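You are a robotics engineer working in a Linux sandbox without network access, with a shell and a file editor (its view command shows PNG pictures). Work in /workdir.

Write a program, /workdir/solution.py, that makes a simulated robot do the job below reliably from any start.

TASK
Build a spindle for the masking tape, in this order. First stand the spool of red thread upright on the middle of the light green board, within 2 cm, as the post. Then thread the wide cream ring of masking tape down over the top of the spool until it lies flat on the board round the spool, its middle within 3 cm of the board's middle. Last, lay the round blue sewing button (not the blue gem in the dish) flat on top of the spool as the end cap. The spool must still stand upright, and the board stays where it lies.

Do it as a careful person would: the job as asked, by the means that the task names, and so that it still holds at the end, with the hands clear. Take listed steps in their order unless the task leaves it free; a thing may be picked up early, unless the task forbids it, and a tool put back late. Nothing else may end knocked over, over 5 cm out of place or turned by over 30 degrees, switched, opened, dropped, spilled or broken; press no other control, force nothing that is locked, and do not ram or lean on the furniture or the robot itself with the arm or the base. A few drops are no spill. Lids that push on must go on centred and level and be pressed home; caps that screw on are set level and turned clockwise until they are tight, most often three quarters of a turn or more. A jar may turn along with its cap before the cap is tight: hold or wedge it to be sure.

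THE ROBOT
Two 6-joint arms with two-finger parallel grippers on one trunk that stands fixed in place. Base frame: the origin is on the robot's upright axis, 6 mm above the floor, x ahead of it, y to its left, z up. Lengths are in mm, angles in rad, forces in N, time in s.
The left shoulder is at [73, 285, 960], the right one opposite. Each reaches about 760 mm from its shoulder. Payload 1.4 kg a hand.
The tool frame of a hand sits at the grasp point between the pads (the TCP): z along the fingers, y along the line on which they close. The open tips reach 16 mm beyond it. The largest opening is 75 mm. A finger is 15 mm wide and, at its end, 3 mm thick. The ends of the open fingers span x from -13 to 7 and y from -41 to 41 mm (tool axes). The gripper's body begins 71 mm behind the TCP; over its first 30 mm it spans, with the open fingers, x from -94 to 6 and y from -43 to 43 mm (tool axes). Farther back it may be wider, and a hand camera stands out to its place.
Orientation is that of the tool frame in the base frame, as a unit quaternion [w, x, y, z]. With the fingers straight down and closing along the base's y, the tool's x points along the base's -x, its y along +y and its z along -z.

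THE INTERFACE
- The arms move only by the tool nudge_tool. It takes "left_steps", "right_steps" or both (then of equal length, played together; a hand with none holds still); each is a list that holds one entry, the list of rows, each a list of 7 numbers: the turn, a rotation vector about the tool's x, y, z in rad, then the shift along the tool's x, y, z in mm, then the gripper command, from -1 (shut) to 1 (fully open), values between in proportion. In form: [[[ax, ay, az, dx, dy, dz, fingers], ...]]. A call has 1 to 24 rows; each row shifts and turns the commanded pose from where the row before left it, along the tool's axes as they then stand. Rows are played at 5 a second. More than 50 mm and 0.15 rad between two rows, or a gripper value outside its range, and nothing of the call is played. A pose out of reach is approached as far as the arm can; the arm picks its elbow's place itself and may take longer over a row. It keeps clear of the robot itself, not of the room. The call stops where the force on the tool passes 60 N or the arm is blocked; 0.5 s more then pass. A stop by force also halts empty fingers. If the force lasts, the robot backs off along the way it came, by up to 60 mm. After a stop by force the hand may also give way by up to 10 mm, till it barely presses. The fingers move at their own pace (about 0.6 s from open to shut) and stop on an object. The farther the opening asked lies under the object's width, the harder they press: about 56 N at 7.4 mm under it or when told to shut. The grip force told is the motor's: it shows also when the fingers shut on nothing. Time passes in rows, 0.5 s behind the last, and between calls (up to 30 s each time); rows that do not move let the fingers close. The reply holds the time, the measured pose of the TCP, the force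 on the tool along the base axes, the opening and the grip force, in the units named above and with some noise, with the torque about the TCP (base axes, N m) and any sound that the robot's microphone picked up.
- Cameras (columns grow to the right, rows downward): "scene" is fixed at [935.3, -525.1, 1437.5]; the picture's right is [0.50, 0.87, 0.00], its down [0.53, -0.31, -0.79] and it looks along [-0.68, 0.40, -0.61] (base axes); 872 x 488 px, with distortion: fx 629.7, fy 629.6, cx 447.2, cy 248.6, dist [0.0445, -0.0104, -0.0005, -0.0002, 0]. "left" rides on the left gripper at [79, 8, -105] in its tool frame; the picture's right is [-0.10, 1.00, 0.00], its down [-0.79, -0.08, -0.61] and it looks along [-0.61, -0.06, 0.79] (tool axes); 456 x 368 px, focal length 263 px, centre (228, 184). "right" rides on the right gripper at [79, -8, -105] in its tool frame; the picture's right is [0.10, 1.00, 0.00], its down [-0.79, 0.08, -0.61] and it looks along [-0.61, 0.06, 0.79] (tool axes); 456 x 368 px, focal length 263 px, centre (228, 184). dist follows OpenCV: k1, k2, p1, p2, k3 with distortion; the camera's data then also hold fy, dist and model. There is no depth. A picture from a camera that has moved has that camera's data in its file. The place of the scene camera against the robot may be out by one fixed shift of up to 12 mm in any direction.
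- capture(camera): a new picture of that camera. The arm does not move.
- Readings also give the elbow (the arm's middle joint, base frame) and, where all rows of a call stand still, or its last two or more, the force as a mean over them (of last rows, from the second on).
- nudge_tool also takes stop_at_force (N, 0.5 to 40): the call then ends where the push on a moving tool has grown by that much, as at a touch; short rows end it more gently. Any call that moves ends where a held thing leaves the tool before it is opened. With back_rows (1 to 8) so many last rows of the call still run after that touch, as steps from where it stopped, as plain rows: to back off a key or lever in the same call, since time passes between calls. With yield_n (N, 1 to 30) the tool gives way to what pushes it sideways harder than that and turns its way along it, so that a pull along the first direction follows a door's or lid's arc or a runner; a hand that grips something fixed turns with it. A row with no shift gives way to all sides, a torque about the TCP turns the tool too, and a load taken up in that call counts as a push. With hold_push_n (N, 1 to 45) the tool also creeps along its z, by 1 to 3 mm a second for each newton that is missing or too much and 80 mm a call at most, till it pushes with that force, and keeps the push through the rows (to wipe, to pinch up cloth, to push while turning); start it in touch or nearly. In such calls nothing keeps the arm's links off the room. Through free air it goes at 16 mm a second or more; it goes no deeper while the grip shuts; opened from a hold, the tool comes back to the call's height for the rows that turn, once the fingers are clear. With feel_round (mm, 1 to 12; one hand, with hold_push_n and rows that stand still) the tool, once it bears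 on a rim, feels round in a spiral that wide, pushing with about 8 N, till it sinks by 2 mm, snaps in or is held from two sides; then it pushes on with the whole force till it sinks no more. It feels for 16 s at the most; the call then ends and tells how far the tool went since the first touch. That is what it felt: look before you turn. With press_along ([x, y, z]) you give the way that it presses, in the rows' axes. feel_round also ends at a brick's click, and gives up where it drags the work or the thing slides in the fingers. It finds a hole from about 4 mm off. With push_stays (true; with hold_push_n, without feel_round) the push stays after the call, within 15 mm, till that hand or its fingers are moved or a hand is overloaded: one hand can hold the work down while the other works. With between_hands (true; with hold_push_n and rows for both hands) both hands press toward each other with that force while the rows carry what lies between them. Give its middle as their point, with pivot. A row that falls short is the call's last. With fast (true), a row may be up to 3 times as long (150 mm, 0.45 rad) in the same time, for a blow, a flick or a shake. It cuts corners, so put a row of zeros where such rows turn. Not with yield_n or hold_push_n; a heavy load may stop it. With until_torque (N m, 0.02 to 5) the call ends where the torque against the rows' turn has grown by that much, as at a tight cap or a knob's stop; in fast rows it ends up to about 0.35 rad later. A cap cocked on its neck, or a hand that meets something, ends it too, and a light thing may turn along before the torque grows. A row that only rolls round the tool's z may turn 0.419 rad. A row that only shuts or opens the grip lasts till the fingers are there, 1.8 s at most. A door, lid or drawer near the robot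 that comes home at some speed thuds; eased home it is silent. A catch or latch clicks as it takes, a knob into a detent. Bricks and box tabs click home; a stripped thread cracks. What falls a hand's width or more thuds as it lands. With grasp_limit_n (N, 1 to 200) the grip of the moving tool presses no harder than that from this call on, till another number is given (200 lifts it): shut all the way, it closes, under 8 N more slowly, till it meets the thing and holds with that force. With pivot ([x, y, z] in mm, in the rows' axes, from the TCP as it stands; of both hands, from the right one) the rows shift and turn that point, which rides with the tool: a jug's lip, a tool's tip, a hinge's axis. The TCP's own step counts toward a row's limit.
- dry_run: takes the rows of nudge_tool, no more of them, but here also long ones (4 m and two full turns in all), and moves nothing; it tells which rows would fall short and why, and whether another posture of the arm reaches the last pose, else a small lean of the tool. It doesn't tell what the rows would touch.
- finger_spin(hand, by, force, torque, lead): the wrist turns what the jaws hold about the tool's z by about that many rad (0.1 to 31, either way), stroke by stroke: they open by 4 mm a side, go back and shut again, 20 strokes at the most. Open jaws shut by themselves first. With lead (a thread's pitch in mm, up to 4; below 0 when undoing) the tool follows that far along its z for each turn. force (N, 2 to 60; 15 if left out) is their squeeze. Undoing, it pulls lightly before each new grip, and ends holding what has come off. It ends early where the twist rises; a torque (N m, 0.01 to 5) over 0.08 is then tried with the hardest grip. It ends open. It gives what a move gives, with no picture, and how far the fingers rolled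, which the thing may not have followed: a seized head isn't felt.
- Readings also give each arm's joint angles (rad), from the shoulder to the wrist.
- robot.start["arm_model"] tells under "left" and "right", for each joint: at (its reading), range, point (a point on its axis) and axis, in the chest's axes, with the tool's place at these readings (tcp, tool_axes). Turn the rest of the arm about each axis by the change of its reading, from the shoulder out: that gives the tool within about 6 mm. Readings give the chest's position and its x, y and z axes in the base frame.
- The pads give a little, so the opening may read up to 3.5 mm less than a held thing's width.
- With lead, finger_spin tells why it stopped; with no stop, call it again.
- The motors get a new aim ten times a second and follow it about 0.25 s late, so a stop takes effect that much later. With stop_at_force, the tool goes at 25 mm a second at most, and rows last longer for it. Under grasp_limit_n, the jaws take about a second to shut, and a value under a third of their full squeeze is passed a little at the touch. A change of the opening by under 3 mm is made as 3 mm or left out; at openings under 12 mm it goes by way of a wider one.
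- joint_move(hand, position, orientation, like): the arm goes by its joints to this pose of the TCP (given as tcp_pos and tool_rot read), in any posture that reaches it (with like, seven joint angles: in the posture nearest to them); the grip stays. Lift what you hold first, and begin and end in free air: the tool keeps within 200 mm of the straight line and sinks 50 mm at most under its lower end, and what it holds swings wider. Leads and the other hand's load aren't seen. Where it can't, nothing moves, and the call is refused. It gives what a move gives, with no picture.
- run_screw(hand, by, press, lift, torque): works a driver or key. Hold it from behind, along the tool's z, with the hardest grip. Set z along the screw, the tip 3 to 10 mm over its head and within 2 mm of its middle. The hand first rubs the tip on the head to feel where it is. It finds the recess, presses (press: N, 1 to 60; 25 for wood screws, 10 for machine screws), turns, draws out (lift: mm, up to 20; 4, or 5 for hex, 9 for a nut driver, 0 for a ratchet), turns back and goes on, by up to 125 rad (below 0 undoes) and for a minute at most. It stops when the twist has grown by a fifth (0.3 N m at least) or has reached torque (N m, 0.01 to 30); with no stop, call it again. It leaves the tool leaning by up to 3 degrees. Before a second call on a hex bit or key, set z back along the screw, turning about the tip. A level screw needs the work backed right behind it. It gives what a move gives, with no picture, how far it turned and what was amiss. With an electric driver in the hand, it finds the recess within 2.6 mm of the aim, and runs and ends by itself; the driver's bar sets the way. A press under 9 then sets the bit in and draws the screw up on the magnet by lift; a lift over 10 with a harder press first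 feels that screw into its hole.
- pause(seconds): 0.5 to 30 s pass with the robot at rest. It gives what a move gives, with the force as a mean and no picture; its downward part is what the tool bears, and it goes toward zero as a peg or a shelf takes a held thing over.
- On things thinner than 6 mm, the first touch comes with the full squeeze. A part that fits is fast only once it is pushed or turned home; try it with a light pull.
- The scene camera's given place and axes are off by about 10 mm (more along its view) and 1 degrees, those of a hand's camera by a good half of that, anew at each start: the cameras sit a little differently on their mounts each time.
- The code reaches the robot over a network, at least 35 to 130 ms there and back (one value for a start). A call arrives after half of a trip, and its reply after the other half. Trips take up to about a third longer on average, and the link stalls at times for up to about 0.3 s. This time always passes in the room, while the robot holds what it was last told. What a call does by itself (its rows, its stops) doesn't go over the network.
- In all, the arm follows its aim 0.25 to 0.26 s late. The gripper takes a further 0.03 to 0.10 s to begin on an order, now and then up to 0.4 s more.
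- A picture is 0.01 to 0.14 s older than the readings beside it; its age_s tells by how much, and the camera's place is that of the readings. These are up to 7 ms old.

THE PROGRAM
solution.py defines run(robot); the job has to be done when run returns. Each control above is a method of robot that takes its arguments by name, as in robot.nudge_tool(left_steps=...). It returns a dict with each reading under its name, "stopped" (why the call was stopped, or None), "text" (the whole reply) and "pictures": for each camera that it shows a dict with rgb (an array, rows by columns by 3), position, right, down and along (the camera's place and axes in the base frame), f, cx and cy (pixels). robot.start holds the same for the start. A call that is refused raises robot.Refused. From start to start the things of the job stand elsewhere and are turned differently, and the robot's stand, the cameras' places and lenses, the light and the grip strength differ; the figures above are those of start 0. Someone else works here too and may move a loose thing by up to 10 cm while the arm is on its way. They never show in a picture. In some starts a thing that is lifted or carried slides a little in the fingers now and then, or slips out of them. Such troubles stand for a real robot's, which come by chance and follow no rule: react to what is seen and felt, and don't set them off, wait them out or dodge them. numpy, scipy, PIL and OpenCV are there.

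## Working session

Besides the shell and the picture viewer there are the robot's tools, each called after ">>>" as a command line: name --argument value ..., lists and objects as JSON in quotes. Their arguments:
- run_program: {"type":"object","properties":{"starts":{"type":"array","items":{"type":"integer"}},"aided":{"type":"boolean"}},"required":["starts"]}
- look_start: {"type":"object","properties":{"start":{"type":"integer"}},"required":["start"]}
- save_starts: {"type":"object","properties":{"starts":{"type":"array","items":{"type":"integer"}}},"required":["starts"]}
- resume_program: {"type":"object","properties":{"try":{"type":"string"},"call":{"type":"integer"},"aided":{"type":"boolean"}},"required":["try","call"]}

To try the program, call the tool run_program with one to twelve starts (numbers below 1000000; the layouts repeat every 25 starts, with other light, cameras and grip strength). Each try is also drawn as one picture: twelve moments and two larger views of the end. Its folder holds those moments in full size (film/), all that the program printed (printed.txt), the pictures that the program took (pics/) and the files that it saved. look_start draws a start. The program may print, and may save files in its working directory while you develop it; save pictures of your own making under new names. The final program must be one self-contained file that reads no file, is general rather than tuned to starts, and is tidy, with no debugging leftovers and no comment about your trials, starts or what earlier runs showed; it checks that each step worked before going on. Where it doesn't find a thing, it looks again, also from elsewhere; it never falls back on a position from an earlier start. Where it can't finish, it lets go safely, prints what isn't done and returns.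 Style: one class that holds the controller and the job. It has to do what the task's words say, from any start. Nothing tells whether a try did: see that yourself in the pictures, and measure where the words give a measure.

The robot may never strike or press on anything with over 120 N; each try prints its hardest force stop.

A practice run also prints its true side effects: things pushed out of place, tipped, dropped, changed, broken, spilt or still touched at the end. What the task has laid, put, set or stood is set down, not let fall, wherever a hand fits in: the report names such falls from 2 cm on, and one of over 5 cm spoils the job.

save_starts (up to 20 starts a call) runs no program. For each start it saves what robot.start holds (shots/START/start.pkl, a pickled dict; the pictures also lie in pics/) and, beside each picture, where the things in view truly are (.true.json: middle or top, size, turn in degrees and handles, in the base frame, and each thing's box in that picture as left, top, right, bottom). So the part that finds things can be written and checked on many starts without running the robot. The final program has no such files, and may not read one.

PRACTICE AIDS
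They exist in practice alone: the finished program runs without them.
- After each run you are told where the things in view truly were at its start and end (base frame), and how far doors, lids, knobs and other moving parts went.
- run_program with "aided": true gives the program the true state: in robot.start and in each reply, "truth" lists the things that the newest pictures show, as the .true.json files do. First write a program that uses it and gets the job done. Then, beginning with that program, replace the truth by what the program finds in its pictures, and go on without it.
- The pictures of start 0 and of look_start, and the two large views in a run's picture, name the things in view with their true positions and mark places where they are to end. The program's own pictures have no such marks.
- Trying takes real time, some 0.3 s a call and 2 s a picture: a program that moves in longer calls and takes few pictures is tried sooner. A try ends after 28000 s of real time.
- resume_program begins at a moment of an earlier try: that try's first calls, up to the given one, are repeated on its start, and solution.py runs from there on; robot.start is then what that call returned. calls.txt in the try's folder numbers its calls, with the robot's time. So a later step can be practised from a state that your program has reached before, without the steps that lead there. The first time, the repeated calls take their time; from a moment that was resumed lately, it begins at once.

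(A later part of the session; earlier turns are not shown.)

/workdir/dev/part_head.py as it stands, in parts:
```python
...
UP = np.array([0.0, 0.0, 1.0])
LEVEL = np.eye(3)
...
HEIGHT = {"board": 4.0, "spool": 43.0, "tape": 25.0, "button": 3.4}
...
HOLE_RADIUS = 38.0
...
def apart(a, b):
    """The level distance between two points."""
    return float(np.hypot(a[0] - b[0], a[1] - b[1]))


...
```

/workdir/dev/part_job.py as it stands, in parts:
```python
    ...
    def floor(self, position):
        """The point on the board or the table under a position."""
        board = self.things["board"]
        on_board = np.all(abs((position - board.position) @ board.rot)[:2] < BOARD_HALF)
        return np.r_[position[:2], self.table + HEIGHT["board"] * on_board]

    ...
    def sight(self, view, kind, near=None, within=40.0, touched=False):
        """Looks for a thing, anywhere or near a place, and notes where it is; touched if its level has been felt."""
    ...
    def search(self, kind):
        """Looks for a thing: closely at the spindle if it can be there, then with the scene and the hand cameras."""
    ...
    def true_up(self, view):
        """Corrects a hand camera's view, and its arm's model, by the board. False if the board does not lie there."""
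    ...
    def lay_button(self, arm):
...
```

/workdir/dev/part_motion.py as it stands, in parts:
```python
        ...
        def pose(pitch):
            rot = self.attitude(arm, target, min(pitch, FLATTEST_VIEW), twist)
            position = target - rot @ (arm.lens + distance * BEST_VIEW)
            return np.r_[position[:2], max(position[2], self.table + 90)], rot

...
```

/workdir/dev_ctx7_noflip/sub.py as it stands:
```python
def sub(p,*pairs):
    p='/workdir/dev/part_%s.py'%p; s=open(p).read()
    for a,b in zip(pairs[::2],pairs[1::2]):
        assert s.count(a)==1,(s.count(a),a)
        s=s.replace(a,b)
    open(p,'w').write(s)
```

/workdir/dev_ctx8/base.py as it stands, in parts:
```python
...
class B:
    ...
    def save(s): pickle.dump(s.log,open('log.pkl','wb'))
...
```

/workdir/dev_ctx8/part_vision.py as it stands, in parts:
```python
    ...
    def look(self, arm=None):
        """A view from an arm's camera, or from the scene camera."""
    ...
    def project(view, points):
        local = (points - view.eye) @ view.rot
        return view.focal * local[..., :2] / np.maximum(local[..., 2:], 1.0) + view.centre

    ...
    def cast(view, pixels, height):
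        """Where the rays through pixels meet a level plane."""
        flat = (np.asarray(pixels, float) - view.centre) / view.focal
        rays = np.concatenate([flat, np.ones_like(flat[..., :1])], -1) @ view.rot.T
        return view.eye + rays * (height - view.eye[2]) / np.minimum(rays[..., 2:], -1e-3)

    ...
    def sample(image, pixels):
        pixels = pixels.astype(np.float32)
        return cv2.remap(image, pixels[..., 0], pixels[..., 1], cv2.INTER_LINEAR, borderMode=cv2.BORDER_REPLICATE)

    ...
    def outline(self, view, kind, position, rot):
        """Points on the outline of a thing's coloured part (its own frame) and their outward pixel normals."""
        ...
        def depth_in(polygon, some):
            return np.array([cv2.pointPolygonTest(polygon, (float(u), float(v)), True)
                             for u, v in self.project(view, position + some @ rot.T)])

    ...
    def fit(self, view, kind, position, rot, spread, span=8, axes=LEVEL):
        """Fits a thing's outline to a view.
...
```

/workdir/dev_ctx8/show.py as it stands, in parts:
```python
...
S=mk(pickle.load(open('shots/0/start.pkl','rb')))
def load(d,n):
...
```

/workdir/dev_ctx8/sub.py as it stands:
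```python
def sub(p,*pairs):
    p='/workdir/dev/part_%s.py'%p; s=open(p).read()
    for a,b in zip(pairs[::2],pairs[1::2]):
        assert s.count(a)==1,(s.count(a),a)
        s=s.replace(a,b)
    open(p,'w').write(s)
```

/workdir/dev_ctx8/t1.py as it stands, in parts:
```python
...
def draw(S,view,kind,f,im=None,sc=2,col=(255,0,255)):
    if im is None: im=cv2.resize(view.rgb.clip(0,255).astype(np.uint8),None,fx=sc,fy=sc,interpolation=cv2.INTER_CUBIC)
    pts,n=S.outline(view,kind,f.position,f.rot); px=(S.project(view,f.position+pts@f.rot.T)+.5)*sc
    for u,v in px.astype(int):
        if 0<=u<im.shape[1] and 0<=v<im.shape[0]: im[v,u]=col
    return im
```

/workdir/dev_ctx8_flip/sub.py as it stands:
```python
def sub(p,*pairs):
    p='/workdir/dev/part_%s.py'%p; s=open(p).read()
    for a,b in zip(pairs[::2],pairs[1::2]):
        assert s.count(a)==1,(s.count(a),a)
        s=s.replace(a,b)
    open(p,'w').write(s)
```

```bash
cd /workdir && sed -n 202,273p runs/042_start19/trace.txt | cut -c1-200
```

```text
    #121 grip(left, 18.00) -> 20.80 
    #122 move(left, [641.2 188.5 843.7], R(p42.4)) -> None calls 1 err [0.373 0.183 -0.912]
      #123 look -> view123 spool[599.6 -50.2 794.0] t0 tape[599.6 -43.2 794.0] t0 button[647.6 186.8 824.8] t1
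      #123 fit button -> <[642.5 188.1 824.0] tilt 12.5 s0.67/0.66> 
    #123 check_held(left) -> view123 tool [11.9 -0.5 14.7] world <[642.5 188.1 824.0] tilt 12.5> w 20.8
  #123 t162 lay_button(left)
    #124 travel(left, [599.9 -48.9 872.4], R(p46.0), clearance=16, pace=18) -> None calls 1 err [-0.896 -0.642 -1.097]
      #125 look -> view125 spool[599.6 -50.2 794.0] t0 tape[599.6 -43.2 794.0] t0 button[604.6 -51.2 853.8] t3
      #125 fit button -> <[601.2 -51.4 852.5] tilt 10.5 s0.68/0.68> 
    #125 check_held(left) -> view125 tool [11.5 -0.5 15.2] world <[601.2 -51.4 852.5] tilt 10.5> w 20.8
      #125 fit board -> <[599.6 -50.8 790.7] tilt 0.1 s0.72/0.16> 
    #125 true_up(view125) -> True 
    #125 sight(view125, spool, [601.6 -50.5 794.5], within=20) -> <[600.5 -51.0 795.5] tilt 0.0 s0.96/0.69> 
      #126 settle(left, [597.9 -48.6 864.2], R(p47.5), 1.80) -> None calls 0 err [-0.521 0.328 -1.265]
    #126 move(left, [597.9 -48.6 864.2], R(p47.5), tolerance=1.80, pace=4) -> None calls 1 err [-0.521 0.328 -1.265]
      #127 look -> view127 spool[599.6 -50.2 794.0] t0 tape[599.6 -43.2 794.0] t0 button[600.6 -53.2 843.8] t4
      #127 fit button -> <[601.0 -49.9 843.9] tilt 8.8 s0.70/0.68> 
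    #127 check_held(left) -> view127 tool [11.3 0.8 15.8] world <[601.0 -49.9 843.9] tilt 8.8> w 20.8
      #127 fit board -> <[602.4 -49.6 792.4] tilt 0.3 s0.75/0.20> 
    #127 true_up(view127) -> True 
      #127 fit spool -> <[604.9 -54.3 794.0] tilt 0.0 s0.57/0.55> 
      #127 fit spool -> <[605.1 -54.5 793.9] tilt 0.0 s0.58/0.57> 
    #127 sight(view127, spool, [600.5 -51.0 794.5], within=20) -> <[605.1 -54.5 793.9] tilt 0.0 s0.58/0.57> 
      #128 settle(left, [601.3 -52.9 858.5], R(p47.3), 1.80) -> None calls 0 err [0.118 -1.324 0.632]
    #128 move(left, [601.3 -52.9 858.5], R(p47.3), tolerance=1.80, pace=4) -> None calls 1 err [0.118 -1.324 0.632]
      #129 look -> view129 spool[599.6 -50.2 794.0] t0 tape[599.6 -43.2 794.0] t0 button[607.6 -56.2 843.8] t5
      #129 fit button -> <[605.8 -56.3 840.1] tilt 8.4 s0.72/0.72> 
    #129 check_held(left) -> view129 tool [10.7 0.7 16.4] world <[605.8 -56.3 840.1] tilt 8.4> w 20.8
      #129 fit board -> <[599.0 -50.8 788.4] tilt 0.1 s0.67/0.13> 
    #129 true_up(view129) -> True 
    #129 sight(view129, spool, [605.1 -54.5 794.5], within=20) -> <[601.0 -51.6 795.5] tilt 0.0 s0.80/0.58> 
      #131 settle(left, [596.7 -49.5 860.0], R(p47.1), 1.80) -> None calls 1 err [0.979 0.752 -0.194]
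    #131 move(left, [596.7 -49.5 860.0], R(p47.1), tolerance=1.80, pace=4) -> None calls 2 err [0.979 0.752 -0.194]
      #132 look -> view132 spool[599.6 -50.2 794.0] t0 tape[599.6 -43.2 794.0] t0 button[601.6 -52.2 840.8] t2
      #132 fit button -> <[602.2 -51.7 840.9] tilt 10.5 s0.85/0.71> 
    #132 check_held(left) -> view132 tool [10.1 0.0 16.9] world <[602.2 -51.7 840.9] tilt 10.5> w 20.8
      #132 fit board -> <[601.4 -50.0 792.4] tilt 0.2 s0.79/0.20> 
    #132 true_up(view132) -> True 
      #132 fit spool -> <[607.4 -56.4 793.3] tilt 0.0 s0.53/0.44> 
      #132 fit spool -> <[607.7 -56.6 793.2] tilt 0.0 s0.53/0.44> 
    #132 sight(view132, spool, [601.0 -51.6 794.5], within=20) -> <[607.4 -56.4 793.3] tilt 0.0 s0.53/0.44> 
      #141 settle(left, [602.3 -53.1 857.5], R(p48.9), 1.80) -> None calls 8 err [0.254 -0.624 0.335]
    #141 move(left, [602.3 -53.1 857.5], R(p48.9), tolerance=1.80, pace=4) -> None calls 9 err [0.254 -0.624 0.335]
      #142 look -> view142 spool[599.6 -50.2 794.0] t0 tape[599.6 -43.2 794.0] t0 button[608.6 -57.2 842.8] t5
      #142 fit button -> <[608.3 -57.9 839.0] tilt 6.2 s0.83/0.80> 
    #142 check_held(left) -> view142 tool [9.7 -0.3 17.6] world <[608.3 -57.9 839.0] tilt 6.2> w 20.8
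      #142 fit board -> <[600.1 -50.0 788.7] tilt 0.2 s0.60/0.13> 
    #142 true_up(view142) -> False 
      #142 fit spool -> <[606.2 -57.4 791.8] tilt 0.0 s0.59/0.56> 
    #142 sight(view142, spool, [607.4 -56.4 794.5], within=20) -> <[606.1 -57.3 791.9] tilt 0.0 s0.61/0.58> 
      #144 move(left, [574.1 -34.8 895.2], R(p49.4)) -> None calls 1 err [-1.089 0.578 -1.479]
  #144 t185 inspect(left, (spool, tape, button))
    #145 travel(left, [540.8 -21.1 898.6], R(p33.7), pace=40) -> None calls 1 err [1.072 0.668 -0.443]
    #146 look -> view146 spool[598.6 -50.2 794.0] t0 tape[600.6 -43.2 794.0] t0 button[623.6 -56.2 794.8] t0
      #146 fit board -> <[599.1 -50.9 788.9] tilt 0.1 s0.86/0.46> 
    #146 true_up(view146) -> True 
    #146 sight(view146, spool, [600.6 -50.2 794.5]) -> <[600.6 -50.3 794.8] tilt 0.0 s1.00/0.67> 
    #146 sight(view146, tape, [600.6 -50.3 794.8]) -> <[599.7 -42.0 795.5] tilt 0.0 s0.89/0.82> 
    #146 sight(view146, button, [600.6 -50.3 837.8]) -> None 
    #146 sight(view146, button, [600.6 -50.2 794.5], within=130) -> None 
    #147 travel(left, [526.4 -60.1 891.3], R(p39.7), pace=40) -> None calls 1 err [-0.853 0.068 -1.558]
    #148 look -> view148 spool[598.6 -50.2 794.0] t0 tape[600.6 -43.2 794.0] t0 button[623.6 -56.2 794.8] t0
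      #148 fit board -> <[599.5 -50.4 790.3] tilt 0.3 s0.87/0.64> 
    #148 true_up(view148) -> True 
    #148 sight(view148, button, [600.6 -50.3 837.8]) -> None 
    #148 sight(view148, button, [600.6 -50.2 794.5], within=130) -> None 
    #149 travel(left, [565.5 12.9 893.8], R(p37.7), pace=40) -> None calls 1 err [-0.093 -0.064 0.186]
    #150 look -> view150 spool[598.6 -50.2 794.0] t0 tape[600.6 -43.2 794.0] t0 button[623.6 -56.2 794.8] t0
      #150 fit board -> <[603.0 -48.5 789.2] tilt 0.2 s0.90/0.38> 
    #150 true_up(view150) -> True 
    #150 sight(view150, button, [600.6 -50.3 837.8]) -> None 
    #150 sight(view150, button, [600.6 -50.2 794.5], within=130) -> None 
```

```bash
cd /workdir && python dev/show.py 3 runs/042_start19 125 127 129 132 142 22 && cat dev/part_vision.py
```

```text
    # ------------------------------------------------------------------ pictures

    def look(self, arm=None):
        """A view from an arm's camera, or from the scene camera."""
        camera = arm.name if arm else "scene"
        picture = self.robot.capture(camera=camera)["pictures"][camera]
        rgb = np.asarray(picture["rgb"], np.float32)
        focal, centre = picture["f"], np.array([picture["cx"], picture["cy"]]) - 0.5
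        if "dist" in picture:
            given, wanted = (np.array([[focal, 0, centre[0]], [0, fy, centre[1]], [0, 0, 1]])
                             for fy in (picture["fy"], focal))
            rgb = cv2.undistort(rgb, given, np.array(picture["dist"], float), None, wanted)
        view = SimpleNamespace(arm=arm, camera=camera, focal=focal, centre=centre)
        if arm:
            view.joints = self.joints(arm)
            view.eye, view.rot = self.lens_pose(arm, view.joints, arm.errors)
        else:
            view.eye = np.array(picture["position"], float)
            view.rot = self.square([picture[k] for k in ("right", "down", "along")])
        view.rgb = cv2.GaussianBlur(rgb, (0, 0), 0.6)
        smooth = cv2.GaussianBlur(rgb, (0, 0), 0.9) + 4
        view.grey = self.commonest_grey(smooth)
        white = self.white.get(camera, view.grey)
        view.like = self.colour_classes(smooth * (white.mean() / white))
        return view

    @staticmethod
    def tints(rgb):
        """How warm and how green colours are, whatever their brightness."""
        red, green, blue = np.moveaxis(np.log(rgb), -1, 0)
        return red - blue, green - (red + blue) / 2

    def commonest_grey(self, rgb):
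        pixels = rgb[::3, ::3].reshape(-1, 3)
        warm, green = self.tints(pixels)
        weight = pixels.mean(1) ** 2 * (pixels.max(1) < 254)
        count, warms, greens = np.histogram2d(warm, green, (60, 30), [[-0.3, 0.3], [-0.15, 0.15]], weights=weight)
        i, j = np.unravel_index(ndimage.gaussian_filter(count, 1.2).argmax(), count.shape)
        weight *= (abs(warm - warms[i] - 0.005) < 0.035) & (abs(green - greens[j] - 0.005) < 0.025)
        return (weight @ pixels + 1) / (weight.sum() + 1)

    def colour_classes(self, rgb):
        """For each kind of thing, and for the black robot, how well each pixel's colour suits it (0 to 1)."""
        red, green, blue = np.moveaxis(rgb, -1, 0)
        warm, greenness = self.tints(rgb)
        top = rgb.max(2)
        light = top / np.percentile(top[::4, ::4], 88)
        colourful = top - rgb.min(2)
        return {
            "board": ramp(greenness, 0.12, 0.24) * ramp(abs(warm), 0.55, 0.35) * ramp(light, 0.25, 0.4),
            "spool": ramp(np.log(red / np.maximum(green, blue)), 0.4, 0.7) * ramp(red - green, 15, 35),
            "button": ramp(-warm, 0.12, 0.3) * ramp(np.log(blue / green), 0.08, 0.2) * ramp(blue - red, 10, 28),
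            "tape": (ramp(warm, 0.06, 0.13) * ramp(warm, 0.63, 0.5) * ramp(light, 0.22, 0.35)
                     * ramp(greenness, -0.11, -0.05) * ramp(greenness - 0.4 * warm, 0.24, 0.16)),
            "robot": ramp(light, 0.36, 0.24) * ramp(colourful, 30, 18)}

    @staticmethod
    def project(view, points):
        local = (points - view.eye) @ view.rot
        return view.focal * local[..., :2] / np.maximum(local[..., 2:], 1.0) + view.centre

    @staticmethod
    def cast(view, pixels, height):
        """Where the rays through pixels meet a level plane."""
        flat = (np.asarray(pixels, float) - view.centre) / view.focal
        rays = np.concatenate([flat, np.ones_like(flat[..., :1])], -1) @ view.rot.T
        return view.eye + rays * (height - view.eye[2]) / np.minimum(rays[..., 2:], -1e-3)

    @staticmethod
    def sample(image, pixels):
        pixels = pixels.astype(np.float32)
        return cv2.remap(image, pixels[..., 0], pixels[..., 1], cv2.INTER_LINEAR, borderMode=cv2.BORDER_REPLICATE)

    @staticmethod
    def in_frame(view, pixels, margin=4):
        return np.all((pixels > margin) & (pixels < np.array(view.rgb.shape[1::-1]) - 1 - margin), -1)

    # ------------------------------------------------------------------ outlines

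    @staticmethod
    def shape(kind, eye):
        """Points whose hull is a thing's coloured part, and points whose hull is cut out of it.

        All in the thing's frame, as seen from eye.
        """
        height = HEIGHT[kind]
        if kind == "board":
            corners = np.c_[BOARD_HALF * [[1, 1], [-1, 1], [-1, -1], [1, -1]], np.full(4, height)]
            return np.vstack(np.linspace(corners, np.roll(corners, 1, 0), 12)), None
        if kind == "button":
            return np.r_[circles(RADIUS[kind], 1.0, height - 1.0), circles(RADIUS[kind] - 0.8, 0, height)], None
        if kind == "tape":
            hole_shows = eye[2] - height > 0.1 * np.linalg.norm(eye)
            return circles(RADIUS[kind], 0, height), circles(HOLE_RADIUS, height) if hole_shows else None
        thread = circles(THREAD_RADIUS, THREAD_START, height - THREAD_START)
        if THREAD_START < eye[2] < height - THREAD_START:
            return thread, None
        near_end = np.r_[circles(RADIUS[kind], 0, FLANGE), circles(THREAD_RADIUS, THREAD_START)]
        return thread, near_end if eye[2] < height / 2 else near_end * [1, 1, -1] + height * UP

    def rim(self, view, points, position, rot):
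        """Evenly spread points along the hull of points in the picture, their normals, and the hull."""
        pixels = self.project(view, position + points @ rot.T)
        order = cv2.convexHull(pixels.astype(np.float32), returnPoints=False).ravel()
        ring = np.r_[order, order[0]]
        edges = np.diff(pixels[ring], axis=0)
        lengths = np.linalg.norm(edges, axis=1) + 1e-9
        ends = np.cumsum(lengths)
        count = int(np.clip(ends[-1] / 1.5, 24, 240))
        spots = (np.arange(count) + 0.5) * ends[-1] / count
        k = np.searchsorted(ends, spots)
        share = ((ends[k] - spots) / lengths[k])[:, None]
        normals = np.c_[edges[k, 1], -edges[k, 0]] / lengths[k, None]
        return share * points[ring[k]] + (1 - share) * points[ring[k + 1]], normals, pixels[order].astype(np.float32)

    def outline(self, view, kind, position, rot):
        """Points on the outline of a thing's coloured part (its own frame) and their outward pixel normals."""
        solid, cut = self.shape(kind, rot.T @ (view.eye - position))
        solid = solid[(position + solid @ rot.T - view.eye) @ view.rot[:, 2] > 40]
        if len(solid) < 8:
            return solid, None
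        points, normals, hull = self.rim(view, solid, position, rot)
        if cut is None:
            return points, normals
        cut_points, cut_normals, cut_hull = self.rim(view, cut, position, rot)

        def depth_in(polygon, some):
            return np.array([cv2.pointPolygonTest(polygon, (float(u), float(v)), True)
                             for u, v in self.project(view, position + some @ rot.T)])

        outer, inner = depth_in(cut_hull, points) < -1, depth_in(hull, cut_points) > 0
        return np.r_[points[outer], cut_points[inner]], np.r_[normals[outer], -cut_normals[inner]]

    def edges(self, view, kind, pixels, normals, span):
        """Along each normal: the distance to the edge of the thing's colour, and whether there is one."""
        def profile(image, start, steps):
            return self.sample(image, pixels[:, None] + (start[:, None] + steps)[..., None] * normals[:, None])

        steps = np.arange(-span - 3, span + 3.1, 0.5)
        like = profile(view.like[kind], np.zeros(len(pixels)), steps)
        drop = ndimage.correlate1d(like, np.r_[np.ones(5), np.zeros(3), -np.ones(5)] / 5, mode="nearest")[:, 6:-6]
        best = np.argmax(drop * (1 - 0.35 * abs(steps[6:-6]) / span), 1)
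        distance, found = steps[6:-6][best], drop[np.arange(len(best)), best] > 0.35
        for _ in range(2):
            colours = profile(view.rgb, distance, np.arange(-2.5, 2.6, 0.5))
            contrast = colours[:, :2].mean(1) - colours[:, -2:].mean(1)
            inside = np.einsum("nkc,nc->nk", colours - colours[:, -2:].mean(1)[:, None], contrast)
            inside = np.clip(inside / (np.sum(contrast ** 2, 1)[:, None] + 1), 0, 1)
            distance = distance + 0.5 * inside.sum(1) - 2.75
        found &= profile(view.like["robot"], distance, np.array([3.0, 4.5, 6.0])).min(1) < 0.5
        return distance, found & self.in_frame(view, pixels + distance[:, None] * normals)

    def fit(self, view, kind, position, rot, spread, span=8, axes=LEVEL):
        """Fits a thing's outline to a view.

        spread says how far the thing may be shifted along axes and turned about them from the given pose.
        The result's score is the share of its unhidden outline that lies on edges of the right colour.
        """
        prior = np.diag(1 / np.maximum(np.r_[spread, EDGE_BLEED], 1e-6) ** 2)
        change, information = np.zeros(7), prior

        def pose():
            return position + axes @ change[:3], turn(axes @ change[3:6]) @ rot

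        for reach in (span, span, span / 2, span / 4, 2, 2, 2):
            reach = max(2, round(reach))
            points, normals = self.outline(view, kind, *pose())
            if len(points) < 8:
                return None
            pixels = self.project(view, pose()[0] + points @ pose()[1].T)
            distance, found = self.edges(view, kind, pixels, normals, reach)
            if found.sum() < 8:
                return None
            targets = (pixels + distance[:, None] * normals)[found]
            for _ in range(3):
                levers = points[found] @ pose()[1].T
                local = (pose()[0] + levers - view.eye) @ view.rot
                miss = np.sum((targets - self.project(view, pose()[0] + levers)) * normals[found], 1) - change[6]
                slope = np.c_[normals[found], -np.sum(normals[found] * local[:, :2], 1) / local[:, 2]]
                slope = (slope * view.focal / local[:, 2:]) @ view.rot.T
                jacobian = np.c_[slope @ axes, np.cross(levers, slope) @ axes, np.ones(len(miss))]
                weight = 200 / max(len(miss), 40) / (1 + (4 * miss / reach) ** 2)
                information = prior + jacobian.T @ (weight[:, None] * jacobian)
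                change = change + np.linalg.solve(information, jacobian.T @ (weight * miss) - prior @ change)
        hidden = self.sample(view.like["robot"], pixels[:, None] + np.c_[[-3.0, 3.0]] * normals[:, None]).max(1) > 0.5
        slack = max(1.1, 0.75 * view.focal / np.linalg.norm(pose()[0] - view.eye))
        hits = found & (abs(distance - np.clip(change[6], -0.8, 0.8)) < slack)
        shown = hits | (self.in_frame(view, pixels) & ~hidden)
        return SimpleNamespace(position=pose()[0], rot=pose()[1], covariance=np.linalg.inv(information)[:6, :6],
                               score=hits.sum() / max(shown.sum(), 1), share=hits.mean())

    def fingertips(self, view):
        """The pixels of the two open fingertips and their places in the tool frame, or None."""
        arm = view.arm
        width = self.width(arm)
        tips = TIP + np.outer([-1, 1], [0, width / 2 + 1.5, 0])
        tcp, rot = self.tool(arm)
        grey = view.rgb.max(2)
        pixels = []
        for tip in tips:
            guess, behind = self.project(view, tcp + np.array([tip, tip + [-4, 0, -12]]) @ rot.T)
            ahead = (guess - behind) / np.linalg.norm(guess - behind)
            across, along = np.meshgrid(np.arange(-36, 36, 0.25), np.arange(-45, 36, 0.25))
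            grid = guess + along[..., None] * ahead + across[..., None] * [-ahead[1], ahead[0]]
            patch = self.sample(grey, grid)
            finger, ground = np.percentile(patch[:20], 10), np.median(patch[-120:])
            labels = ndimage.label(patch < (finger + ground) / 2)[0]
            body = labels == np.bincount(labels[0], weights=labels[0] > 0).argmax()
            end = along[body].max()
            cap = body & (along > end - 2.5)
            if ground < 2 * finger or end > 33 or np.ptp(across[cap]) > 12:
                return None
            pixels.append(grid[cap].mean(0) + (end - along[cap].mean()) * ahead)
        return np.array(pixels), tips
```

View /tmp/m.png

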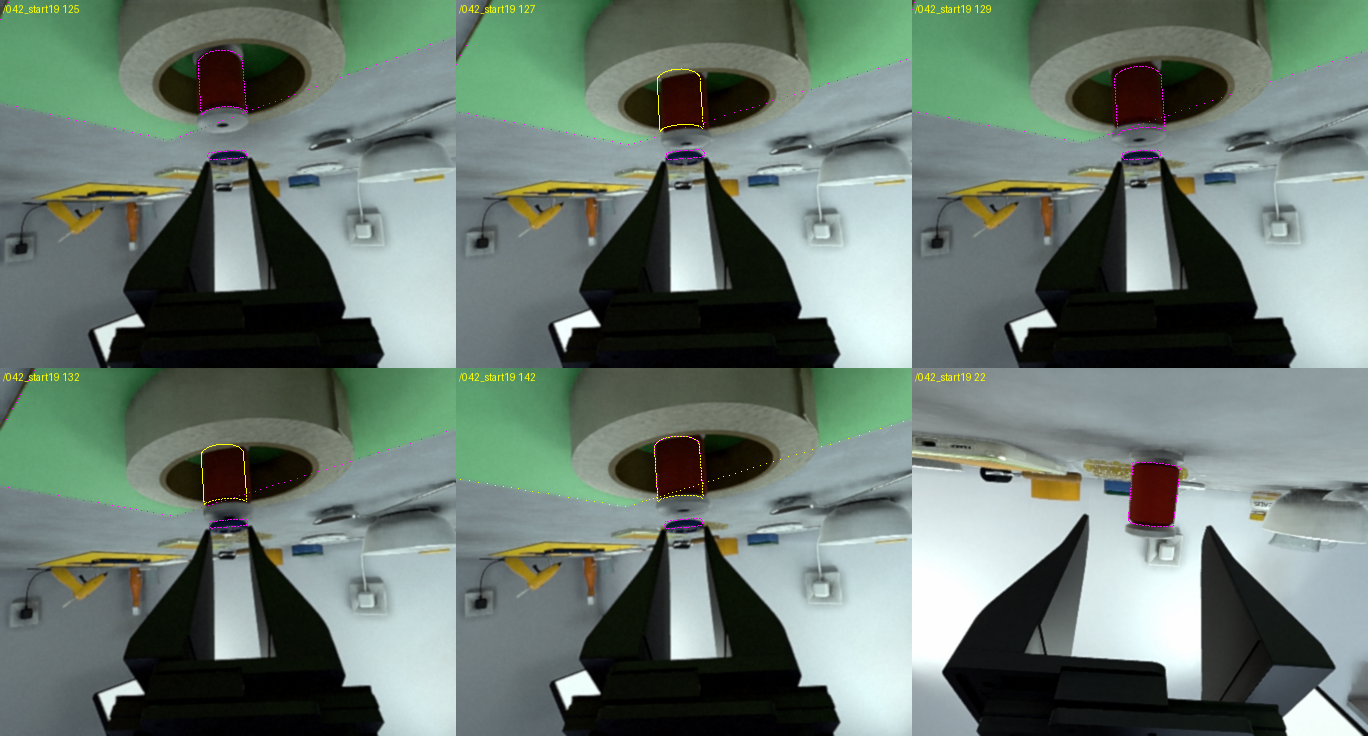

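```bash
cd /workdir && cat dev/show.py dev/t1.py; ls runs | wc -l; ls runs | sed 's/_.*//' | uniq -c | tail -30; ls runs/042_start19 runs/042_start19/pics | head -20; nproc
```

```text
# show.py rundir [cols] n n n...   -> /tmp/m.png
exec(open('/workdir/dev/t1.py').read())
import glob
from PIL import Image,ImageDraw
S=mk(pickle.load(open('shots/0/start.pkl','rb')))
def load(d,n):
    V=pickle.load(open(d+'/views.pkl','rb')); F=sorted([f for f in glob.glob(d+'/pics/*.png') if '/000_' not in f],key=lambda f:int(f.split('/')[-1].split('_')[0]))
    later=[v for v in V if v['n']>0]; v=[v for v in V if v['n']==n][-1]
    f=F[[w['n'] for w in later].index(n)] if n else d+'/pics/000_scene.png'
    pic=json.load(open(f[:-3]+'json')); pic['rgb']=np.array(Image.open(f).convert('RGB'))
    S.white=v['white']; S.table=v['table']; S.things=dict(v['things'])
    S.robot.capture=lambda camera:{'pictures':{camera:pic}}
    view=S.look([a for a in S.arms if a.name==v['arm']][0] if v['arm'] else None); view.eye,view.rot=v['eye'],v['rot']
    return v,view
if __name__=='__main__':
    cols=int(sys.argv[1]); tiles=[]
    for a in sys.argv[2:]:
        if not a.isdigit(): d=a; continue
        v,view=load(d,int(a)); sc=1 if cols>2 else 2
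        im=cv2.resize(view.rgb.clip(0,255).astype(np.uint8),None,fx=sc,fy=sc,interpolation=cv2.INTER_CUBIC)
        for k,f in v.get('fits',[]):
            if f and f.score>.4: draw(S,view,k,f,im,sc,(255,0,255) if f.score>.6 else (255,255,0))
        im=Image.fromarray(im); im.thumbnail((456*sc,368*sc)); ImageDraw.Draw(im).text((3,3),d[-12:]+' '+a,fill=(255,255,0)); tiles.append(im)
    w,h=456*sc,368*sc; W=Image.new('RGB',(w*cols,h*((len(tiles)+cols-1)//cols)))
    for i,t in enumerate(tiles): W.paste(t,(w*(i%cols),h*(i//cols)))
    W.save('/tmp/m.png')
import sys,pickle,json,types; sys.path.insert(0,'dev')
exec(open('dev/part_head.py').read()+open('dev/part_vision.py').read()+open('dev/part_find.py').read()+open('dev/part_motion.py').read()+open('dev/part_job.py').read())
np.set_printoptions(suppress=True,precision=2,linewidth=220)
def mk(st): return Spindle(types.SimpleNamespace(start=st))
def draw(S,view,kind,f,im=None,sc=2,col=(255,0,255)):
    if im is None: im=cv2.resize(view.rgb.clip(0,255).astype(np.uint8),None,fx=sc,fy=sc,interpolation=cv2.INTER_CUBIC)
    pts,n=S.outline(view,kind,f.position,f.rot); px=(S.project(view,f.position+pts@f.rot.T)+.5)*sc
    for u,v in px.astype(int):
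        if 0<=u<im.shape[1] and 0<=v<im.shape[0]: im[v,u]=col
    return im
255
      2 006
      2 007
      6 008
      1 009
     12 010
      1 011
      1 012
     12 013
     12 014
      8 015
     12 016
     12 017
     12 018
      8 019
     12 026
     12 027
     12 028
     12 029
     12 030
     12 031
      4 032
      6 033
     12 034
      8 035
      6 036
      6 037
     12 038
     10 039
      2 041
      9 042
runs/042_start19:
calls.txt
film
film.png
moves.txt
pics
printed.txt
solution.py
trace.txt
views.pkl

runs/042_start19/pics:
000_left.json
000_left.png
000_right.json
000_right.png
000_scene.json
000_scene.png
001_scene.json
001_scene.png
2
```

```bash
cd /workdir && cat > dev/b1.py <<'EOF'
import re,glob,numpy as np,pickle,os
vec=lambda s:np.array([float(x) for x in s.split()])
out=[]
for d in sorted(glob.glob('runs/0[234]*_start*')):
    if not os.path.exists(d+'/trace.txt') or not os.path.exists(d+'/pics'): continue
    L=open(d+'/trace.txt',errors='ignore').read().split('\n'); inside=False
    for l in L:
        if 'lay_button(' in l: inside=True; seq=[]; out.append((d,seq)); continue
        if re.match(r'\s*#\d+ t\d+ ',l): inside=False
        if not inside: continue
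        m=re.search(r'R\(p([\d.]+)\)',l)
        if m: pitch=float(m.group(1))
        m=re.search(r'#(\d+) look.*spool\[(.*?)\].*button\[(.*?)\]',l)
        if m: seq.append(dict(n=int(m.group(1)),ts=vec(m.group(2)),tb=vec(m.group(3)),pitch=pitch))
        m=re.search(r'check_held.*world <\[(.*?)\]',l)
        if m and seq: seq[-1]['b']=vec(m.group(1))
        m=re.search(r'sight\(view\d+, spool.*-> <\[(.*?)\].* s([\d.]+)/([\d.]+)',l)
        if m and seq: seq[-1].update(s=vec(m.group(1)),score=float(m.group(2)),share=float(m.group(3)))
pickle.dump(out,open('/tmp/lay.pkl','wb'))
rows=[(seq[-1]['pitch'],d,len(seq),np.hypot(*(seq[-1]['ts']-seq[-1]['tb'])[:2]),seq[-1]['tb'][2]-seq[-1]['ts'][2]-43,[s.get('score') for s in seq]) for d,seq in out if seq]
rows.sort()
print(len(rows))
for lo,hi in ((0,20),(20,30),(30,38),(38,44),(44,60)):
    e=np.array([r[3] for r in rows if lo<=r[0]<hi]); print(lo,hi,len(e),np.percentile(e,[50,90,100]).round(1))
for r in rows:
    if r[0]>38 or r[3]>6: print('%.0f %s n%d off %.1f gap %.1f'%r[:5],r[5])
EOF
python dev/b1.py
```

```text
118
0 20 46 [1.  2.2 3. ]
20 30 29 [  2.2   8.7 114. ]
30 38 31 [2.8 4.2 5. ]
38 44 4 [2.8 2.9 3. ]
44 60 8 [ 5.5 14.3 21. ]
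22 runs/031_start1033 n1 off 114.0 gap -32.2 [None]
22 runs/031_start4008 n1 off 113.3 gap -31.2 [None]
22 runs/035_start5033 n1 off 29.0 gap 33.8 [None]
40 runs/042_start69 n3 off 3.0 gap 2.8 [0.95, 0.58, 0.84]
42 runs/029_start3009 n3 off 2.8 gap 2.8 [0.92, 0.95, 0.95]
44 runs/042_start47 n3 off 2.8 gap 1.8 [0.91, 0.67, 0.6]
45 runs/042_start19 n4 off 5.7 gap 4.8 [0.97, 0.83, 0.73, 0.8]
46 runs/027_start2031 n6 off 5.1 gap 3.8 [0.94, 0.82, 0.64, 0.75, 0.64, 0.78]
46 runs/042_start22 n4 off 1.0 gap 4.8 [0.94, 0.92, 0.83, 0.87]
46 runs/042_start47 n2 off 9.2 gap 7.8 [0.78, None]
46 runs/042_start72 n4 off 21.0 gap -0.2 [0.76, 0.53, 0.53, None]
49 runs/042_start19 n5 off 11.4 gap 5.8 [0.96, 0.58, 0.8, 0.53, 0.61]
52 runs/042_start69 n6 off 5.4 gap 7.8 [0.95, 0.96, 0.56, 0.95, 0.84, None]
```

```bash
cd /workdir && cp -r dev dev_ctx9a && python - <<'EOF'
exec(open('dev/sub.py').read())
sub('vision','''            points, normals = self.outline(view, kind, *pose())
            if len(points) < 8:
                return None
            pixels = self.project(view, pose()[0] + points @ pose()[1].T)
            distance, found = self.edges(view, kind, pixels, normals, reach)
''','''            points, normals = self.outline(view, kind, *pose())
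            if len(points) < 8:
                return None
            pixels = self.project(view, pose()[0] + points @ pose()[1].T)
            distance, found = self.edges(view, kind, pixels, normals, reach)
            hidden = (kind == "spool") & self.walled_in(view, pose()[0] + points @ pose()[1].T)
            found &= ~hidden
''','''        hidden = self.sample(view.like["robot"], pixels[:, None] + np.c_[[-3.0, 3.0]] * normals[:, None]).max(1) > 0.5
''','''        hidden |= self.sample(view.like["robot"], pixels[:, None] + np.c_[[-3.0, 3.0]] * normals[:, None]).max(1) > 0.5
''','''    def edges(self, view, kind, pixels, normals, span):
''','''    def walled_in(self, view, points):
        """Which of these points lie so deep in the ring's hole that its wall may hide them."""
        ring = self.things.get("tape")
        if not ring:
            return np.zeros(len(points), bool)
        top = ring.position + (HEIGHT["tape"] + 3) * UP
        crossing = self.cast(view, self.project(view, points), top[2])
        inside, open_above = (np.hypot(*(each - top)[:, :2].T) < HOLE_RADIUS for each in (points, crossing))
        return (points[:, 2] < top[2]) & inside & ~open_above

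    def edges(self, view, kind, pixels, normals, span):
''')
EOF
cat > dev/b2.py <<'EOF'
import sys; sys.argv=sys.argv[:1]+sys.argv[1:]
__name__='x'; exec(open('/workdir/dev/show.py').read())
out=pickle.load(open('/tmp/lay.pkl','rb'))
lo=float(sys.argv[1]); hi=float(sys.argv[2]); quiet=len(sys.argv)>3
E=[]
for d,seq in out:
    if not seq or not lo<=seq[-1]['pitch']<hi: continue
    for s in seq:
        if 'b' not in s: continue
        try: v,view=load(d,s['n'])
        except Exception as e: continue
        if 'spool' not in S.things: continue
        R=v['tool'][1]; A=np.c_[np.cross(R[:,1],UP),R[:,1],UP]
        b=[f for k,f in v['fits'] if k=='button'][0]; b=b.position if b and b.score>.6 else s['b']
        near=S.floor(s['ts']+(b-s['tb'])); e0=view.eye.copy()
        view.arm.errors=v['errors'].copy(); S.true_up(view); b=b+view.eye-e0
        f=S.sight(view,'spool',near,20)
        old=(s['s']-b-s['ts']+s['tb'])@A if 's' in s else None
        new=f and (f.position-b-s['ts']+s['tb'])@A
        if f and old is not None: E.append(np.r_[old,new])
        if not quiet: print(d[5:],s['n'],s['pitch'],'old',old,s.get('score'),'new',new,f and (round(f.score,2),round(f.share,2)))
E=np.array(E); print(len(E),'mean',E.mean(0),'std',E.std(0),'max',abs(E).max(0))
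EOF
python dev/b2.py 38 70
```

```text
026_start500034 149 38.0 old [ 3.69 -0.11 -0.55] 0.88 new [ 3.68 -0.16 -0.58] (np.float64(0.88), np.float64(0.88))
026_start500034 152 38.0 old [ 3.11 -0.91 -0.38] 0.9 new [ 3.16 -0.91 -0.33] (np.float64(0.9), np.float64(0.88))
026_start500034 155 38.0 old [ 2.81 -0.21  0.14] 0.88 new [ 0.3  -0.17  1.19] (np.float64(0.87), np.float64(0.7))
027_start2031 155 46.0 old [ 2.62 -0.34  0.6 ] 0.94 new [ 2.5  -0.35  0.65] (np.float64(0.93), np.float64(0.68))
027_start2031 161 46.0 old [2.22 0.01 0.88] 0.82 new [-0.32  0.08  1.91] (np.float64(0.9), np.float64(0.6))
027_start2031 165 46.0 old [ 9.27  0.82 -0.54] 0.64 new [0.27 0.06 1.85] (np.float64(0.85), np.float64(0.46))
027_start2031 167 46.0 old [1.73 0.32 1.45] 0.75 new [-1.14  0.37  2.5 ] (np.float64(0.86), np.float64(0.51))
027_start2031 170 46.0 old [4.79 0.42 1.  ] 0.64 new [-0.62 -0.04  2.61] (np.float64(0.86), np.float64(0.46))
027_start2031 176 46.0 old [ 2.2  -0.5   1.04] 0.78 new [-1.07 -0.42  2.19] (np.float64(0.9), np.float64(0.53))
029_start3009 148 42.0 old [ 3.7  -0.29 -0.42] 0.92 new [ 3.69 -0.29 -0.45] (np.float64(0.92), np.float64(0.92))
029_start3009 153 42.0 old [3.45 0.2  0.03] 0.95 new [3.5  0.23 0.04] (np.float64(0.95), np.float64(0.85))
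029_start3009 155 42.0 old [2.28 0.2  0.79] 0.95 new [2.1  0.18 0.87] (np.float64(0.95), np.float64(0.77))
038_start5034 121 38.0 old [ 4.14 -0.26 -0.55] 0.91 new [ 4.14 -0.23 -0.56] (np.float64(0.91), np.float64(0.88))
038_start5034 124 38.0 old [ 3.35 -0.87  0.05] 0.94 new [ 3.32 -0.85  0.02] (np.float64(0.94), np.float64(0.93))
038_start5034 128 38.0 old [ 3.33 -1.03  0.14] 0.96 new [ 3.28 -1.03  0.14] (np.float64(0.96), np.float64(0.93))
042_start19 125 46.0 old [3.51 0.81 3.04] 0.96 new [3.43 0.85 3.11] (np.float64(0.95), np.float64(0.54))
042_start19 127 47.5 old [ 9.58 -2.11  1.67] 0.58 new [ 0.89 -0.91  4.27] (np.float64(0.89), np.float64(0.42))
042_start19 129 47.3 old [ 2.41 -0.73  3.16] 0.8 new [ 0.32 -0.71  3.91] (np.float64(0.9), np.float64(0.43))
042_start19 132 47.1 old [10.21 -1.1   1.12] 0.53 new None None
042_start19 142 48.9 old [ 9.18 -1.65  1.66] 0.61 new None None
042_start19 379 44.0 old [1.31 0.43 1.35] 0.97 new [2.48 0.41 0.84] (np.float64(0.95), np.float64(0.57))
042_start19 382 44.0 old [2.87 0.42 1.48] 0.83 new [0.3  0.48 2.54] (np.float64(0.92), np.float64(0.44))
042_start19 391 44.0 old [ 5.79 -0.34  1.73] 0.73 new [0.41 0.16 3.59] (np.float64(0.9), np.float64(0.44))
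042_start19 393 44.9 old [ 2.31 -0.47  2.27] 0.8 new [-1.95 -0.18  3.8 ] (np.float64(0.95), np.float64(0.44))
042_start22 159 46.0 old [ 5.3  -0.24 -0.03] 0.94 new [ 5.34 -0.26  0.01] (np.float64(0.94), np.float64(0.83))
042_start22 163 46.0 old [3.62 0.92 0.88] 0.92 new [4.67 0.9  0.47] (np.float64(0.77), np.float64(0.46))
042_start22 165 46.0 old [0.76 0.18 1.14] 0.83 new None None
042_start22 174 46.0 old [ 0.52 -0.13  1.57] 0.87 new None None
042_start47 119 46.0 old [ 9.2   0.21 -1.17] 0.78 new [5.47 0.25 0.48] (np.float64(0.95), np.float64(0.56))
042_start47 122 46.0 old None None new [5.05 0.74 0.63] (np.float64(0.83), np.float64(0.41))
042_start47 155 44.0 old [ 1.54 -0.21  0.7 ] 0.91 new [ 0.57 -0.11  1.21] (np.float64(0.93), np.float64(0.69))
042_start47 160 44.0 old [ 3.56 -0.34  0.53] 0.67 new [-1.03 -0.47  2.34] (np.float64(0.89), np.float64(0.51))
042_start47 163 44.0 old [ 5.27 -0.68 -0.45] 0.6 new [-0.71 -0.79  1.76] (np.float64(0.88), np.float64(0.43))
042_start69 132 42.0 old [ 5.33 -0.51 -0.34] 0.95 new [ 5.3  -0.45 -0.3 ] (np.float64(0.95), np.float64(0.78))
042_start69 137 42.0 old [5.69 0.89 2.83] 0.96 new [5.69 0.93 2.85] (np.float64(0.96), np.float64(0.81))
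042_start69 140 51.3 old [17.31 -2.08 -1.77] 0.56 new None None
042_start69 142 42.0 old [ 2.36 -0.32  0.77] 0.95 new [ 2.37 -0.27  0.76] (np.float64(0.95), np.float64(0.79))
042_start69 144 42.0 old [ 4.06 -0.73  2.86] 0.84 new [ 3.1  -0.68  3.35] (np.float64(0.95), np.float64(0.55))
042_start69 150 52.5 old None None new None None
042_start69 194 40.0 old [6.4  1.32 2.36] 0.95 new [5.83 1.34 2.72] (np.float64(0.93), np.float64(0.67))
042_start69 197 50.7 old [ 3.15 -0.24  1.16] 0.58 new None None
042_start69 206 40.0 old [ 2.61 -0.24  0.77] 0.84 new [ 1.34 -0.15  1.48] (np.float64(0.93), np.float64(0.58))
042_start72 129 46.0 old [5.29 0.18 0.12] 0.76 new None None
042_start72 134 46.0 old [11.12  0.51 -1.19] 0.53 new None None
042_start72 137 46.0 old [19.18  0.26 -2.49] 0.53 new None None
042_start72 140 46.0 old None None new None None
34 mean [ 3.98 -0.13  0.83  2.08 -0.09  1.51] std [2.09 0.67 1.14 2.25 0.56 1.42] max [9.58 2.11 3.16 5.83 1.34 4.27]
```

```bash
cd /workdir && cp dev_ctx9a/part_vision.py dev/ && python - <<'EOF'
exec(open('dev/sub.py').read())
sub('vision','''        outer, inner = depth_in(cut_hull, points) < -1, depth_in(hull, cut_points) > 0
''','''        outer, inner = depth_in(cut_hull, points) < -1, depth_in(hull, cut_points) > 0
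        if kind == "spool" and "tape" in self.things and apart(position, self.things["tape"].position) < HOLE_RADIUS:
            outer &= self.shows_in_hole(view, position + points @ rot.T)
''','''    def edges(self, view, kind, pixels, normals, span):
''','''    def shows_in_hole(self, view, points):
        """Which of these points in or over the ring's hole are surely not hidden by its wall."""
        top = self.things["tape"].position + (HEIGHT["tape"] + 3) * UP
        crossing = self.cast(view, self.project(view, points), top[2])
        return (points[:, 2] > top[2]) | (np.linalg.norm(crossing - top, axis=1) < HOLE_RADIUS)

    def edges(self, view, kind, pixels, normals, span):
''')
EOF
python dev/b2.py 38 70 | sed 's/np.float64//g' | tail -32; python dev/b2.py 30 38 q;  python dev/b2.py 20 30 q
cat > dev/b3.py <<'EOF'
import re,glob,numpy as np,os
rows=[]
for d in sorted(glob.glob('runs/0[1234]*_start*')):
    if not os.path.exists(d+'/trace.txt'): continue
    inside=False
    for l in open(d+'/trace.txt',errors='ignore'):
        if 'lay_button(' in l: inside=True; first=True; continue
        if re.match(r'\s*#\d+ t\d+ ',l): inside=False
        if not inside: continue
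        m=re.search(r'R\(p([\d.]+)\)',l)
        if m: pitch=float(m.group(1))
        m=re.search(r'look.*button\[.*?\] t(\d+)',l)
        if m: tt=int(m.group(1))
        m=re.search(r'check_held.*tilt ([\d.]+)',l)
        if m and first: rows.append((pitch,tt,float(m.group(1)),d)); first=False
print(len(rows))
for r in sorted(rows):
    if r[1]>6 or r[2]>8: print(r)
EOF
python dev/b3.py
```

```text
042_start19 125 46.0 old [3.51 0.81 3.04] 0.96 new [3.43 0.85 3.11] ((0.95), (0.64))
042_start19 127 47.5 old [ 9.58 -2.11  1.67] 0.58 new [ 0.89 -0.91  4.27] ((0.89), (0.59))
042_start19 129 47.3 old [ 2.41 -0.73  3.16] 0.8 new [ 0.32 -0.71  3.91] ((0.9), (0.58))
042_start19 132 47.1 old [10.21 -1.1   1.12] 0.53 new None None
042_start19 142 48.9 old [ 9.18 -1.65  1.66] 0.61 new [-2.1  -0.04  4.63] ((0.88), (0.62))
042_start19 379 44.0 old [1.31 0.43 1.35] 0.97 new [2.48 0.41 0.84] ((0.95), (0.7))
042_start19 382 44.0 old [2.87 0.42 1.48] 0.83 new [0.3  0.48 2.54] ((0.92), (0.59))
042_start19 391 44.0 old [ 5.79 -0.34  1.73] 0.73 new [0.41 0.16 3.59] ((0.9), (0.63))
042_start19 393 44.9 old [ 2.31 -0.47  2.27] 0.8 new [-1.95 -0.18  3.8 ] ((0.95), (0.62))
042_start22 159 46.0 old [ 5.3  -0.24 -0.03] 0.94 new [ 5.34 -0.26  0.01] ((0.94), (0.83))
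042_start22 163 46.0 old [3.62 0.92 0.88] 0.92 new [4.67 0.9  0.47] ((0.77), (0.57))
042_start22 165 46.0 old [0.76 0.18 1.14] 0.83 new [3.25 0.19 0.27] ((0.81), (0.52))
042_start22 174 46.0 old [ 0.52 -0.13  1.57] 0.87 new [ 1.17 -0.16  1.36] ((0.82), (0.4))
042_start47 119 46.0 old [ 9.2   0.21 -1.17] 0.78 new [5.47 0.25 0.48] ((0.95), (0.77))
042_start47 122 46.0 old None None new [4.65 0.73 0.81] ((0.85), (0.6))
042_start47 155 44.0 old [ 1.54 -0.21  0.7 ] 0.91 new [ 0.57 -0.11  1.21] ((0.93), (0.92))
042_start47 160 44.0 old [ 3.56 -0.34  0.53] 0.67 new [-1.03 -0.47  2.34] ((0.89), (0.71))
042_start47 163 44.0 old [ 5.27 -0.68 -0.45] 0.6 new [-0.71 -0.79  1.76] ((0.88), (0.62))
042_start69 132 42.0 old [ 5.33 -0.51 -0.34] 0.95 new [ 5.3  -0.45 -0.3 ] ((0.95), (0.78))
042_start69 137 42.0 old [5.69 0.89 2.83] 0.96 new [5.69 0.93 2.85] ((0.96), (0.81))
042_start69 140 51.3 old [17.31 -2.08 -1.77] 0.56 new [3.8  0.42 1.49] ((0.86), (0.57))
042_start69 142 42.0 old [ 2.36 -0.32  0.77] 0.95 new [ 2.37 -0.27  0.76] ((0.95), (0.79))
042_start69 144 42.0 old [ 4.06 -0.73  2.86] 0.84 new [ 3.1  -0.68  3.35] ((0.95), (0.73))
042_start69 150 52.5 old None None new None None
042_start69 194 40.0 old [6.4  1.32 2.36] 0.95 new [5.83 1.34 2.72] ((0.93), (0.8))
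042_start69 197 50.7 old [ 3.15 -0.24  1.16] 0.58 new [ 2.18 -0.18  1.44] ((0.93), (0.61))
042_start69 206 40.0 old [ 2.61 -0.24  0.77] 0.84 new [ 1.34 -0.15  1.48] ((0.93), (0.75))
042_start72 129 46.0 old [5.29 0.18 0.12] 0.76 new [2.84 0.23 1.09] ((0.9), (0.46))
042_start72 134 46.0 old [11.12  0.51 -1.19] 0.53 new [-1.61  0.09  2.53] ((0.81), (0.42))
042_start72 137 46.0 old [19.18  0.26 -2.49] 0.53 new None None
042_start72 140 46.0 old None None new [ 1.88 -0.81  0.95] ((0.8), (0.4))
41 mean [ 4.46 -0.19  0.75  1.95 -0.06  1.56] std [3.2  0.73 1.18 2.25 0.52 1.41] max [17.31  2.11  3.16  5.83  1.34  4.63]
90 mean [ 2.56 -0.21 -0.2   2.45 -0.2  -0.12] std [0.99 0.41 0.73 1.09 0.41 0.78] max [6.2  1.07 2.15 6.12 1.03 2.11]
77 mean [ 1.6  -0.06 -0.24  1.61 -0.06 -0.24] std [0.73 0.42 0.56 0.73 0.42 0.56] max [3.1  0.98 1.67 3.08 0.94 1.67]
184
(10.0, 179, 1.2, 'runs/033_start4000')
(10.1, 175, 6.9, 'runs/028_start2010')
(20.0, 179, 0.9, 'runs/019_start101')
(20.0, 180, 0.5, 'runs/031_start1033')
(20.0, 180, 0.8, 'runs/030_start4008')
(22.0, 14, 13.9, 'runs/034_start5010')
(22.0, 180, 1.3, 'runs/034_start5001')
(22.0, 180, 2.6, 'runs/018_start76')
(32.0, 179, 0.2, 'runs/035_start5028')
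(32.0, 179, 0.7, 'runs/033_start4028')
(40.0, 1, 19.5, 'runs/042_start69')
(45.3, 14, 13.0, 'runs/013_start32')
(46.0, 3, 10.5, 'runs/042_start19')
```

```bash
cd /workdir && cat > dev/b4.py <<'EOF'
__name__='x'; exec(open('/workdir/dev/show.py').read())
out=pickle.load(open('/tmp/lay.pkl','rb')); tiles=[]
want={('042_start19',132),('042_start72',137),('042_start72',140),('042_start22',174)}
for d,seq in out:
    for s in seq:
        if (d[5:],s['n']) not in want: continue
        v,view=load(d,s['n'])
        b=[f for k,f in v['fits'] if k=='button'][0]; b=b.position if b and b.score>.6 else s['b']
        near=S.floor(s['ts']+(b-s['tb'])); view.arm.errors=v['errors'].copy(); S.true_up(view)
        f=S.fit(view,'spool',near,LEVEL,np.array([30,30,1.5,0,0,0])); print(d,s['n'],near,f and (f.position,f.score,f.share),s['ts'],s['tb'],b)
        im=draw(S,view,'spool',f,None,4); tiles.append(im[40*4:190*4,150*4:310*4])
Image.fromarray(np.vstack([np.hstack(tiles[:2]),np.hstack(tiles[2:])])).save('/tmp/m.png')
EOF
python dev/b4.py
```

```text
runs/042_start19 132 [600.25 -49.71 794.49] (array([600.08, -50.11, 795.93]), np.float64(0.813953488372093), np.float64(0.3684210526315789)) [599.6 -50.2 794. ] [601.6 -52.2 840.8] [602.25 -51.71 840.91]
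runs/042_start22 174 [622.13  86.   796.39] (array([622.41,  85.33, 797.89]), np.float64(0.8163265306122449), np.float64(0.40404040404040403)) [622.8  86.  795.9] [622.8  85.  843.7] [622.13  85.   845.32]
runs/042_start72 137 [599.5   89.97 794.43] (array([602.33,  87.07, 796.05]), np.float64(0.7441860465116279), np.float64(0.36363636363636365)) [602.7  88.5 793.9] [613.7  83.5 837.7] [610.5   84.97 836.24]
runs/042_start72 140 [599.25  91.58 794.43] (array([599.59,  89.03, 796.22]), np.float64(0.8043478260869565), np.float64(0.40217391304347827)) [600.7  90.5 793.9] [619.7  81.5 836.7] [618.25  82.58 837.97]
```

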